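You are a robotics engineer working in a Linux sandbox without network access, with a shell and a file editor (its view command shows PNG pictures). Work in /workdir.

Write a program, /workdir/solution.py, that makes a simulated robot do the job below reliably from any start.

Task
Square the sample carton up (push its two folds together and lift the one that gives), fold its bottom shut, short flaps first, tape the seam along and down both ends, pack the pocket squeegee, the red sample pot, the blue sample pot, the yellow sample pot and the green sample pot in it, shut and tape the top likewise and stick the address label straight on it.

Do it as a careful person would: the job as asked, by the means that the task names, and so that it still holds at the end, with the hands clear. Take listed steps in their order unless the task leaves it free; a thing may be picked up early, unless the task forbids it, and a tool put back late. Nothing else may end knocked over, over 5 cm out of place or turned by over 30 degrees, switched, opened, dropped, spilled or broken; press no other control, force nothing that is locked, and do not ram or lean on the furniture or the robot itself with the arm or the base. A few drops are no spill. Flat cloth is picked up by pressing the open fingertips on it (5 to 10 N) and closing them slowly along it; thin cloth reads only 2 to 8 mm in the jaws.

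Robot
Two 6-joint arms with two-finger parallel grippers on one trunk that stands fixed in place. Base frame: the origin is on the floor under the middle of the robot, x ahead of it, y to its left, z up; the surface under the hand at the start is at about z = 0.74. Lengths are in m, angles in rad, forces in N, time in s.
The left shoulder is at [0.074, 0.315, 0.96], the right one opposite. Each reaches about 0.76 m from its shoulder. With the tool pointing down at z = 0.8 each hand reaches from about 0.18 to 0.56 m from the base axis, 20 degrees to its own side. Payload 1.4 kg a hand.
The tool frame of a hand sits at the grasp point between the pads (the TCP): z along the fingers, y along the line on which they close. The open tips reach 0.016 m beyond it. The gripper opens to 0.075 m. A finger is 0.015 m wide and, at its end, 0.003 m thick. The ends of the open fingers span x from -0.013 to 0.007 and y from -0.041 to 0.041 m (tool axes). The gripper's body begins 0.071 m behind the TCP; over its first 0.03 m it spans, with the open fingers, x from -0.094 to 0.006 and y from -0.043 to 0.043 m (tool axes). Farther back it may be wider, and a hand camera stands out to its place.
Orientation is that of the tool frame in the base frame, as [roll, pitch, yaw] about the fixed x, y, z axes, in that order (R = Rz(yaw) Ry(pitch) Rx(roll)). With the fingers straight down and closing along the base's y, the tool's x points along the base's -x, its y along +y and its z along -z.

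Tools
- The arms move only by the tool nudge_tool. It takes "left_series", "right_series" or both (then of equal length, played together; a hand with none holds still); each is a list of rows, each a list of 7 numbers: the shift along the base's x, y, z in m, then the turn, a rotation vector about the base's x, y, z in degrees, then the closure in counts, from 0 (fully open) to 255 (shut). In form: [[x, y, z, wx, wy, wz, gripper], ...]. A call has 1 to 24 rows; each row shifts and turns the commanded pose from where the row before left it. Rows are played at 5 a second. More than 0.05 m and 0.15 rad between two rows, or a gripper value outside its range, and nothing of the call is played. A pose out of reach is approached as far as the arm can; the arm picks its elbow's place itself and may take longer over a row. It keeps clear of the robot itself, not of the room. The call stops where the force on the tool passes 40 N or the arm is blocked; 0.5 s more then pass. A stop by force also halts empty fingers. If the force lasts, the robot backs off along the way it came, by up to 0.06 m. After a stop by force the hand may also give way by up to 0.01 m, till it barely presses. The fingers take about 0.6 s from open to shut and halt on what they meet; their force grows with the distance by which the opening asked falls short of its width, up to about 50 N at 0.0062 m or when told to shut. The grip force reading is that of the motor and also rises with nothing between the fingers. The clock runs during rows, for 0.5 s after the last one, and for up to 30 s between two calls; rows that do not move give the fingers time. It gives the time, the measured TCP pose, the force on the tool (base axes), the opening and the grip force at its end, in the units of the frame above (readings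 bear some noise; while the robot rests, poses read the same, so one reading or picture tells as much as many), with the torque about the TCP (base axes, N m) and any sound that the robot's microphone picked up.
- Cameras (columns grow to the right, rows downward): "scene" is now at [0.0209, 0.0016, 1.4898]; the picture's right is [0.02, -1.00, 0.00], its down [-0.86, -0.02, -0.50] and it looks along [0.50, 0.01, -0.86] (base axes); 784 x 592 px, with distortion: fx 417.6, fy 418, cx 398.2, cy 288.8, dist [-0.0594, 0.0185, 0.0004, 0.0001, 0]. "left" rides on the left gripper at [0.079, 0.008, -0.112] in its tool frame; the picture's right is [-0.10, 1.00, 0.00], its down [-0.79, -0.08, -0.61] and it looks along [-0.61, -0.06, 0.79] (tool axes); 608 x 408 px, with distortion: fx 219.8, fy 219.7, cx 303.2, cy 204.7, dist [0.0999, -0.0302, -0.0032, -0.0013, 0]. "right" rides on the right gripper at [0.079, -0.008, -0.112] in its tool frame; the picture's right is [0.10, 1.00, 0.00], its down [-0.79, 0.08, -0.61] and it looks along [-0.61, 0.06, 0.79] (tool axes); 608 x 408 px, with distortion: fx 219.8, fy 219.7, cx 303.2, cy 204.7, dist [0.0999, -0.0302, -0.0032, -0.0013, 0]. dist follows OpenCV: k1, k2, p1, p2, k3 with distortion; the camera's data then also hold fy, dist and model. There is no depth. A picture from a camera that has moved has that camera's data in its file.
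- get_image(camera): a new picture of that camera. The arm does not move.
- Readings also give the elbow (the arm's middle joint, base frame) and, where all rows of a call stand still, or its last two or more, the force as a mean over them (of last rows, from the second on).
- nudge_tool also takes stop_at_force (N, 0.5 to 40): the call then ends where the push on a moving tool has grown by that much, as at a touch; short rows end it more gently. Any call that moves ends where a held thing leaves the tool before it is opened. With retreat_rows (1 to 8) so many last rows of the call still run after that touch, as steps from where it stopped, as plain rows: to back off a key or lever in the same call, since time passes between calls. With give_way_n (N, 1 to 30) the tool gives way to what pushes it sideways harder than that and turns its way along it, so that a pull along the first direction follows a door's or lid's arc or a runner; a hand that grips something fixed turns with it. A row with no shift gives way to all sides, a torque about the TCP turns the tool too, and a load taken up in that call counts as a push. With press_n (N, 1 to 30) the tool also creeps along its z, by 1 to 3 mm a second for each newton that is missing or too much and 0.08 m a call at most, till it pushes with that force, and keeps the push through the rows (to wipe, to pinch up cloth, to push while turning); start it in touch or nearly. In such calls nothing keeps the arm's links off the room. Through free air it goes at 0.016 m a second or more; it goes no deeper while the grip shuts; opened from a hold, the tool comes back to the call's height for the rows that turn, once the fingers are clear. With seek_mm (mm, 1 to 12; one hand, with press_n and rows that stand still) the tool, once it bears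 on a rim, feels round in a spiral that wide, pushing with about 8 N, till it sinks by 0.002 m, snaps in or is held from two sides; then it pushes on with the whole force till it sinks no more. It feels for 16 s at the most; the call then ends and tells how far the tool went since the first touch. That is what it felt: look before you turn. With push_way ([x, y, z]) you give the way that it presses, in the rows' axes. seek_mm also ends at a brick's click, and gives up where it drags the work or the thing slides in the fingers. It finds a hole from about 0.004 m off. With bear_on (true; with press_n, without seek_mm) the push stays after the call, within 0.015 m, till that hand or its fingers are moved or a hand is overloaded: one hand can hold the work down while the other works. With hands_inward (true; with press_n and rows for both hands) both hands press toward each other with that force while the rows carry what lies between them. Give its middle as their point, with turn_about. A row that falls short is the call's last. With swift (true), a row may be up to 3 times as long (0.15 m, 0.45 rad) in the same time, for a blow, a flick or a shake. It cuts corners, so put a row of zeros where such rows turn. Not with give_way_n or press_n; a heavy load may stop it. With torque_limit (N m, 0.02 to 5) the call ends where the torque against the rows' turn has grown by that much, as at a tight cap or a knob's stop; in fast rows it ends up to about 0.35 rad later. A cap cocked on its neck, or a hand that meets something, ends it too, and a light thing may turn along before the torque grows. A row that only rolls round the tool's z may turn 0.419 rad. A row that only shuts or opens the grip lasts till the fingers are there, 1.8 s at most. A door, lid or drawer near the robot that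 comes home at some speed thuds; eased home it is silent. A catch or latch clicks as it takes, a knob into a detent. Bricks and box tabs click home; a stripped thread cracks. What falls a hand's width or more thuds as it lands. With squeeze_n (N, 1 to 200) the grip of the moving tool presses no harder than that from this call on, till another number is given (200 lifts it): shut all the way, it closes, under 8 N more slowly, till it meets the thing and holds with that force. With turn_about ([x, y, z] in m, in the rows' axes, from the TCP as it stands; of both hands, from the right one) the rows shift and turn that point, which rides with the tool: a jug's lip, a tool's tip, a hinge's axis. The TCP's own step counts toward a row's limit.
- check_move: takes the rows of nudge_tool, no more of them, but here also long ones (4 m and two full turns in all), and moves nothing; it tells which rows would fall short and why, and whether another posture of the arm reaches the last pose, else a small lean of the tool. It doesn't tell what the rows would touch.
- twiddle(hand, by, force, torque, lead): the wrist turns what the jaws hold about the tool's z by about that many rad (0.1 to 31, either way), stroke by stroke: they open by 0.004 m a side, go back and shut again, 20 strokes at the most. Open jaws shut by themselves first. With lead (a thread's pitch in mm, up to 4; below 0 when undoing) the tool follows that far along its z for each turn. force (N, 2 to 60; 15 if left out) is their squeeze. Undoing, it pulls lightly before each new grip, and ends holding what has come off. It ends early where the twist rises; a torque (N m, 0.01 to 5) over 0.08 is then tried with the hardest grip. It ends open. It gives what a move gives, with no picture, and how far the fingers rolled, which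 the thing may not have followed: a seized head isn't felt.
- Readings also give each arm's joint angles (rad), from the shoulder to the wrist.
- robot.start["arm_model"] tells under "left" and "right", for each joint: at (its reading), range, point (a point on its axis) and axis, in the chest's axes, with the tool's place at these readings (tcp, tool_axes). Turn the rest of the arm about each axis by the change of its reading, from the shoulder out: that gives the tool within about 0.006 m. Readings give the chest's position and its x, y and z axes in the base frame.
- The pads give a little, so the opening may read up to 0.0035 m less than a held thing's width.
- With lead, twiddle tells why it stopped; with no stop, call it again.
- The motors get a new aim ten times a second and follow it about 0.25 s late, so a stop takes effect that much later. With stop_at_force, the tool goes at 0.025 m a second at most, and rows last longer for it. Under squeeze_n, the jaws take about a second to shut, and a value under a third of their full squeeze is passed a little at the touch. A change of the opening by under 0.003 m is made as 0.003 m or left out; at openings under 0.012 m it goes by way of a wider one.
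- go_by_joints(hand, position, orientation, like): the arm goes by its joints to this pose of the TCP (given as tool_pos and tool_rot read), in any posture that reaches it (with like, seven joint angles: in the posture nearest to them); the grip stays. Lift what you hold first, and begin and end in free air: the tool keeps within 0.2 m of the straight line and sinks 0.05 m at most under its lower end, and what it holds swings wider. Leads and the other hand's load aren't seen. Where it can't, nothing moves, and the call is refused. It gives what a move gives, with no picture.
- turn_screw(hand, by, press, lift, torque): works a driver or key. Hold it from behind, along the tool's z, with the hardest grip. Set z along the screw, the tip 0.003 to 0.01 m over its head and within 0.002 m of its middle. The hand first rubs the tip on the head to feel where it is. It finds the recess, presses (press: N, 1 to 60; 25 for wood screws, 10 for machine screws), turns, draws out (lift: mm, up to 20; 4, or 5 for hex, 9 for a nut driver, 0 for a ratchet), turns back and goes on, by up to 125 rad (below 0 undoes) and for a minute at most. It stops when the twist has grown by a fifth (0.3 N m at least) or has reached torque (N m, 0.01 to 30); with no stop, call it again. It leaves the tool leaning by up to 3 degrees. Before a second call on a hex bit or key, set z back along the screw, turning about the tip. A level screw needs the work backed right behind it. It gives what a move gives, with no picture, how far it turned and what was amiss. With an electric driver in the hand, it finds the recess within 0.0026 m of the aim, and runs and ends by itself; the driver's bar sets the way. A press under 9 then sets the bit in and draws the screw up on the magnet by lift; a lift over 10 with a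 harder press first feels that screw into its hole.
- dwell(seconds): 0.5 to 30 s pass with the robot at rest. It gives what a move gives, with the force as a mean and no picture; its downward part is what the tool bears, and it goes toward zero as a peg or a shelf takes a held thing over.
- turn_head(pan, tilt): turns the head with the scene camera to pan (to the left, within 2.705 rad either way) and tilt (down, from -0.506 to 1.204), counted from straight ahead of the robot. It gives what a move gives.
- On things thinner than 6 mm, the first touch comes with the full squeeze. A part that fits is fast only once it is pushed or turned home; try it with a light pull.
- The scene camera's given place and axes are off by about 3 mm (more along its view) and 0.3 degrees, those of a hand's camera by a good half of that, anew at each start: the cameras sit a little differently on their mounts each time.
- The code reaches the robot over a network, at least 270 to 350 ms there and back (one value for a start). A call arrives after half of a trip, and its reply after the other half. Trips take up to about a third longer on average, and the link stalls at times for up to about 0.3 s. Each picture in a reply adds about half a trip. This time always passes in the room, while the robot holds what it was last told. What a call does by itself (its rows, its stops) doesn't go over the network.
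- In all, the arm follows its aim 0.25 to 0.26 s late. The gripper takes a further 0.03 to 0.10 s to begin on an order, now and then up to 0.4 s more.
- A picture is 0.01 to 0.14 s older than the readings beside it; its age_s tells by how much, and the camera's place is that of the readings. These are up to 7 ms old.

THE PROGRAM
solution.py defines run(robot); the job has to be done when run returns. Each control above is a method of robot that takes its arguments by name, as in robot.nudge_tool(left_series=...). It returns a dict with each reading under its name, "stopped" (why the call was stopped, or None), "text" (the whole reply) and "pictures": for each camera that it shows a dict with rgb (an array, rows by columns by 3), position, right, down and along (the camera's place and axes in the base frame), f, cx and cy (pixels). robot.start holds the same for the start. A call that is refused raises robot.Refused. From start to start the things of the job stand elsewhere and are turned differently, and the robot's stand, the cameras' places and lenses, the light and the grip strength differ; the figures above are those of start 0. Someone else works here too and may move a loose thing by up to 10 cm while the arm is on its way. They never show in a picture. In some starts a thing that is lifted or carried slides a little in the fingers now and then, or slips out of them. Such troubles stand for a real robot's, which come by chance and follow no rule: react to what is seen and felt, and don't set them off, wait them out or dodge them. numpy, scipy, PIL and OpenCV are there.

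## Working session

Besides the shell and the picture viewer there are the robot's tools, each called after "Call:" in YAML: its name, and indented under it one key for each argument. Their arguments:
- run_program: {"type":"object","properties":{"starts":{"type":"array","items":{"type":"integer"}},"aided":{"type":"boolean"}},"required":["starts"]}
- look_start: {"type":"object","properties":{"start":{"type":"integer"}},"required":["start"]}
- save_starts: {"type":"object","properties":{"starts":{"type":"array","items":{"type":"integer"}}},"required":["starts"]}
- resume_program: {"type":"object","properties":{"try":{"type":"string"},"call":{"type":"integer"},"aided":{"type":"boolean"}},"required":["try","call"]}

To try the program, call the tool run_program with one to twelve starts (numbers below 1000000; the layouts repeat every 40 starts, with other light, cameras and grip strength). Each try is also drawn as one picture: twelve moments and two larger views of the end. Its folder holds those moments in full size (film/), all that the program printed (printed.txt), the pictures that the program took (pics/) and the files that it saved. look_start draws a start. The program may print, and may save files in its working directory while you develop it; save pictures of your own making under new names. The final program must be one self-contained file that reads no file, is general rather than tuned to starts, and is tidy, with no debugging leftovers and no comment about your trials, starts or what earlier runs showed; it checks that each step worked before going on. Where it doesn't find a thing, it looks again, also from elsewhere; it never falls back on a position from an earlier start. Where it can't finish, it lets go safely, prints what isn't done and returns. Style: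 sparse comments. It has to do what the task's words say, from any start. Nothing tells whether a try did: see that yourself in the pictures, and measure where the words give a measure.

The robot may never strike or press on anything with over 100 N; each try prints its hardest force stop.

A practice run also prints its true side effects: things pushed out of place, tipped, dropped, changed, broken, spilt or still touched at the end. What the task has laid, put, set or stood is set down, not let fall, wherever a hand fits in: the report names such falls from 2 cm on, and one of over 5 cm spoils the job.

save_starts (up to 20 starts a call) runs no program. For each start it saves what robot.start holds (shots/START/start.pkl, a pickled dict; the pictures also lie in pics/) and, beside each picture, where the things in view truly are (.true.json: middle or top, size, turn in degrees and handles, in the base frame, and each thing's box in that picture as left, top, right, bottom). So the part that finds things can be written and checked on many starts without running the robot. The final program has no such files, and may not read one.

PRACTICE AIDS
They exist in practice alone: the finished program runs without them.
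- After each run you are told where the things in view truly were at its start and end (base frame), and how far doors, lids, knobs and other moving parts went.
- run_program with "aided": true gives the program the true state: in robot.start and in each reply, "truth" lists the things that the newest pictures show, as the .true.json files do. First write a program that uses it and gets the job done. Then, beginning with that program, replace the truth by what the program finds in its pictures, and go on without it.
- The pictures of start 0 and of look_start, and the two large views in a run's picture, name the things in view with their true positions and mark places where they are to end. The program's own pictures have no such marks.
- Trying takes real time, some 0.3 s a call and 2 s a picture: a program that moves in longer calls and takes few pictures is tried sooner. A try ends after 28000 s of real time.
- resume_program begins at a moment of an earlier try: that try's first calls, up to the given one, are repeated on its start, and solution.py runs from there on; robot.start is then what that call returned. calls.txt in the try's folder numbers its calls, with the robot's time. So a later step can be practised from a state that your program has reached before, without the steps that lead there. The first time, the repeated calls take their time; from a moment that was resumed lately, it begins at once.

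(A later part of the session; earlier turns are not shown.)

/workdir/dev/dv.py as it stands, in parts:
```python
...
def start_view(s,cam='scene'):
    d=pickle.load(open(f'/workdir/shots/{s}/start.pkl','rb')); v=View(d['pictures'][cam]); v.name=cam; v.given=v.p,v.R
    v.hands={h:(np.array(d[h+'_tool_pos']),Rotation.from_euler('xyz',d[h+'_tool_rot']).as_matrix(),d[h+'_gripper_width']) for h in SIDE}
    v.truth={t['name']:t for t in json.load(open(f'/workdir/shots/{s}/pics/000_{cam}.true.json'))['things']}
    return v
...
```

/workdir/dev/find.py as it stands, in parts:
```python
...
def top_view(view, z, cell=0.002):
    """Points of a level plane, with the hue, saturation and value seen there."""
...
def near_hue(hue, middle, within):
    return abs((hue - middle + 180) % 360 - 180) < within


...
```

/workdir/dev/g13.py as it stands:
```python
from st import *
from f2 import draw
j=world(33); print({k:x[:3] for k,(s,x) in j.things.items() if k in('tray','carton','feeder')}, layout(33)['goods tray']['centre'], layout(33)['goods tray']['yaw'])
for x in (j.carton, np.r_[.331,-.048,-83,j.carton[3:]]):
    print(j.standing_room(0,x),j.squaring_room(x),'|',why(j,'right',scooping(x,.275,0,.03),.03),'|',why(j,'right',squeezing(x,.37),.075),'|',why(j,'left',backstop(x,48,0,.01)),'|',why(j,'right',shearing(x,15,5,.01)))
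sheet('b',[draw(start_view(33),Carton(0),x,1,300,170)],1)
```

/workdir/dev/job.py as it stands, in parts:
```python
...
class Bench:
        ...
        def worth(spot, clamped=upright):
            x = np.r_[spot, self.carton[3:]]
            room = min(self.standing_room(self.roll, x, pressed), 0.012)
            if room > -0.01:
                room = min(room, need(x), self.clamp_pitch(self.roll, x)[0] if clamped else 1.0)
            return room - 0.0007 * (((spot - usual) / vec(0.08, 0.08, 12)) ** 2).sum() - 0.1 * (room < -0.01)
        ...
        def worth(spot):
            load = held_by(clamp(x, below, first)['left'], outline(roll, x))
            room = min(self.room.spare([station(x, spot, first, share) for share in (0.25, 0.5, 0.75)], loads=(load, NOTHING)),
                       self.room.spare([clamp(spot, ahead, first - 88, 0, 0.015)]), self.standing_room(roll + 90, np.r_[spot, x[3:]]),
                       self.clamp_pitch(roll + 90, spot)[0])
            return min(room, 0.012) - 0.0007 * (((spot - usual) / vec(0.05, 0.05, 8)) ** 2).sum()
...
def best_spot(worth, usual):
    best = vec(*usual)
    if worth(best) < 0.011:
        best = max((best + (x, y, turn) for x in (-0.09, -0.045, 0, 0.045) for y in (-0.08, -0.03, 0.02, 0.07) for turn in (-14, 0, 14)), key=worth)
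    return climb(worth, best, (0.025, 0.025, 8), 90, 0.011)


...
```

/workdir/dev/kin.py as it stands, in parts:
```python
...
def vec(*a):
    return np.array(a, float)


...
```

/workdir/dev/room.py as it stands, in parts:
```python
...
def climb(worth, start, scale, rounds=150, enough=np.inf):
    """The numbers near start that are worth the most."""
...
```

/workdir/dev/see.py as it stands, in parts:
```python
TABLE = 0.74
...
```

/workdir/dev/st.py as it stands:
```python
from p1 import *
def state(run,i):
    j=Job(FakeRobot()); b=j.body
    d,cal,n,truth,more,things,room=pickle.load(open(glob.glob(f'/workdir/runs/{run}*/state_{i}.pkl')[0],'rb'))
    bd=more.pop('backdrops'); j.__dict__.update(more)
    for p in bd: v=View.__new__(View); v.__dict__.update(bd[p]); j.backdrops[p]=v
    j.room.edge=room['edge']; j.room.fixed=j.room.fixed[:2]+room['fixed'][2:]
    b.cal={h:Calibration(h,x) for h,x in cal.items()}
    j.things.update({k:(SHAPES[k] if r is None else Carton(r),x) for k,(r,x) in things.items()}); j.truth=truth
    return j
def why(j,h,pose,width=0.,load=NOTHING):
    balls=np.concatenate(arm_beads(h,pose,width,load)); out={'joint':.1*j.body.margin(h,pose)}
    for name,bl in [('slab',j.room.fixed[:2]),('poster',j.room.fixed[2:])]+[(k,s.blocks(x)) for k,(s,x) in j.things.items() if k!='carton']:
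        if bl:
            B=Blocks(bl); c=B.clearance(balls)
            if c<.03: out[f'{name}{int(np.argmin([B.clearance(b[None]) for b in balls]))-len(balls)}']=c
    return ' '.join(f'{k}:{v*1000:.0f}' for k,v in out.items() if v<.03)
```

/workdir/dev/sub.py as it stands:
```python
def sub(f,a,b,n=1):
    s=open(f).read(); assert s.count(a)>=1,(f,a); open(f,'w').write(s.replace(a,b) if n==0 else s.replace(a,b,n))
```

View /workdir/pics/b.png

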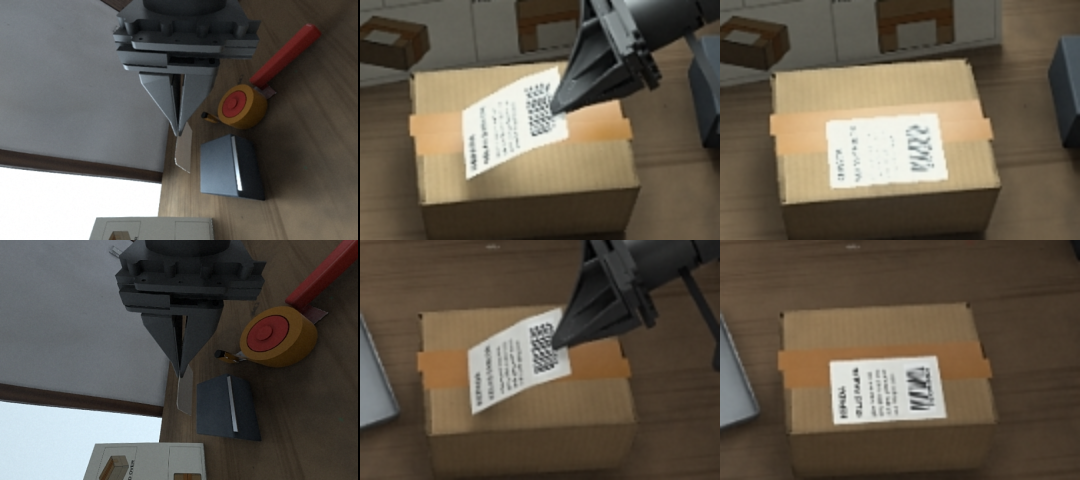

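```bash
cd /workdir/dev; sed -i "s/, layout(33)\['goods tray'\]\['centre'\], layout(33)\['goods tray'\]\['yaw'\]//" g13.py; python3 g13.py && echo done
```

```text
{'feeder': array([  0.451,  -0.274, -87.   ]), 'tray': array([  0.4377,   0.4176, -56.    ]), 'carton': array([  0.3762,  -0.0032, -61.9954])}
-0.06607321742234115 -0.04576294355617978 | joint:7 poster-33:3 feeder-44:-46 | joint:25 poster-11:3 | joint:20 slab-15:-36 | poster-11:5 feeder-48:6
-0.012423931140045901 -0.01764686383589163 | feeder-29:-18 gun-11:13 |  | slab-15:8 | feeder-45:-6
done
```

View /workdir/pics/b.png

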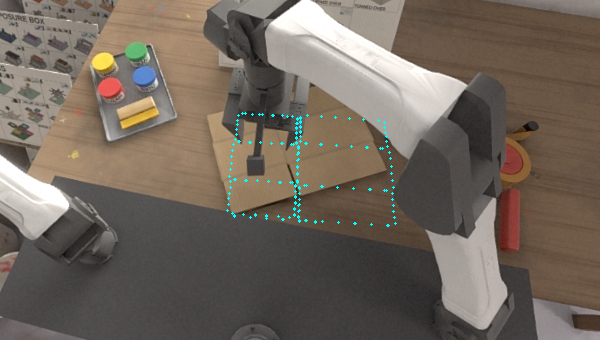

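```bash
cd /workdir/dev; python3 - <<'E'
from sub import sub
sub('job.py','''    if worth(best) < 0.011:
        best = max((best + (x, y, turn) for x in (-0.09, -0.045, 0, 0.045) for y in (-0.08, -0.03, 0.02, 0.07) for turn in (-14, 0, 14)), key=worth)
    return climb(worth, best, (0.025, 0.025, 8), 90, 0.011)''','''    for enough, ys, turns in ((0.011, (-0.08, -0.03, 0.02, 0.07), (-14, 0, 14)), (0.003, (-0.12, 0.11, 0.15, 0.19), (-20, -7, 7, 20))):
        if worth(best) < enough:
            start = max((vec(x, y, turn) + usual for x in (-0.09, -0.045, 0, 0.045) for y in ys for turn in turns), key=worth)
            best = max(best, climb(worth, start, (0.025, 0.025, 8), 90, 0.011), key=worth)
    return best''')
E
cat > g14.py <<'E'
from st import *
out=[]
for s in range(40):
    v=start_view(s); grid,hue,sat,val=top_view(v,TABLE); r=[]
    for m in (-.25,.25):
        band=abs(grid[0,:,1]-m)<.15; wood=(near_hue(hue,30,14)&(sat>.22))[:,band]; share=wood.sum(1)/np.maximum((val>0)[:,band].sum(1),20)
        r.append(round(1000*grid[np.argmax(np.convolve(share>.55,np.ones(12),'valid')==12),0,0]))
    out.append(f'{s}:{r[0]}/{r[1]}')
print(*out)
E
python3 g14.py; python3 p1.py 33 13
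```

```text
0:212/212 1:216/246 2:214/214 3:286/286 4:216/214 5:284/282 6:288/286 7:238/444 8:316/314 9:284/282 10:274/274 11:232/230 12:214/214 13:212/210 14:282/282 15:214/212 16:212/214 17:276/278 18:282/284 19:214/214 20:288/286 21:236/236 22:314/312 23:214/214 24:214/214 25:214/246 26:284/282 27:238/240 28:280/282 29:232/230 30:214/212 31:214/214 32:214/214 33:216/216 34:286/282 35:236/234 36:214/214 37:216/252 38:214/216 39:288/284
33 e216 p551 |sq 312,60,-88:11 |tp 417,-51,-46:4 |pk 380,-25,-76:12 |tp 418,-71,-53:-5 |lb 365,-40,-90:16 7 (28, 22) 9s
13 e212 p530 |sq 326,-176,-96:4 |tp 391,-179,-58:16 |pk 380,-25,-76:13 |tp 365,-171,-65:12 |lb 410,-60,-90:16 8 (36, 9) 4s
```

```bash
cd /workdir/dev; ls; wc -l kin.py cam.py arms.py see.py find.py room.py poses.py job.py pack.py dbg.py; cat build.sh
```

```text
arms.py
both.py
build.sh
c1.py
cam.py
dbg.py
dv.py
f1.py
f10.py
f11.py
f12.py
f13.py
f14.py
f15.py
f16.py
f2.py
f3.py
f4.pkl
f4.py
f5.py
f6.py
f7.py
f8.py
f9.py
find.py
g1.py
g10.py
g11.py
g12.py
g13.py
g14.py
g2.py
g3.py
g4.py
g5.py
g6.py
g7.py
g8.py
g9.py
job.py
k1.py
k2.py
k3.py
k4.py
k5.py
kin.py
lay.py
lg.sh
mont.py
old
ov.py
p1.py
p2.py
p3.py
p4.py
p5.py
p6.py
pack.py
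parts.txt
poses.py
room.py
see.py
show.sh
st.py
sub.py
tr.sh
x1.py
x2.py
zoom.py
   105 kin.py
    38 cam.py
   247 arms.py
   247 see.py
   351 find.py
   184 room.py
   197 poses.py
   664 job.py
   329 pack.py
   186 dbg.py
  2548 total
#!/bin/bash
# build.sh [run step [stop]] : development build ; build.sh final
cd /workdir/dev; P="kin.py cam.py arms.py see.py find.py room.py poses.py job.py pack.py"
if [ "$1" = final ]; then cat $P > ../solution.py; else cat $P dbg.py > ../solution.py
[ -n "$2" ] && [ "$1" != - ] && { R=$(basename $(ls -d ../runs/$1* | head -1)); echo "RESUME = '$R', $2" >> ../solution.py; grep -h "^== $2 \|^== end" ../runs/$R/log.txt; }
[ -n "$3" ] && echo "STOP = $3" >> ../solution.py; [ -n "$4" ] && cat $4 >> ../solution.py; fi; python3 -m py_compile ../solution.py
```

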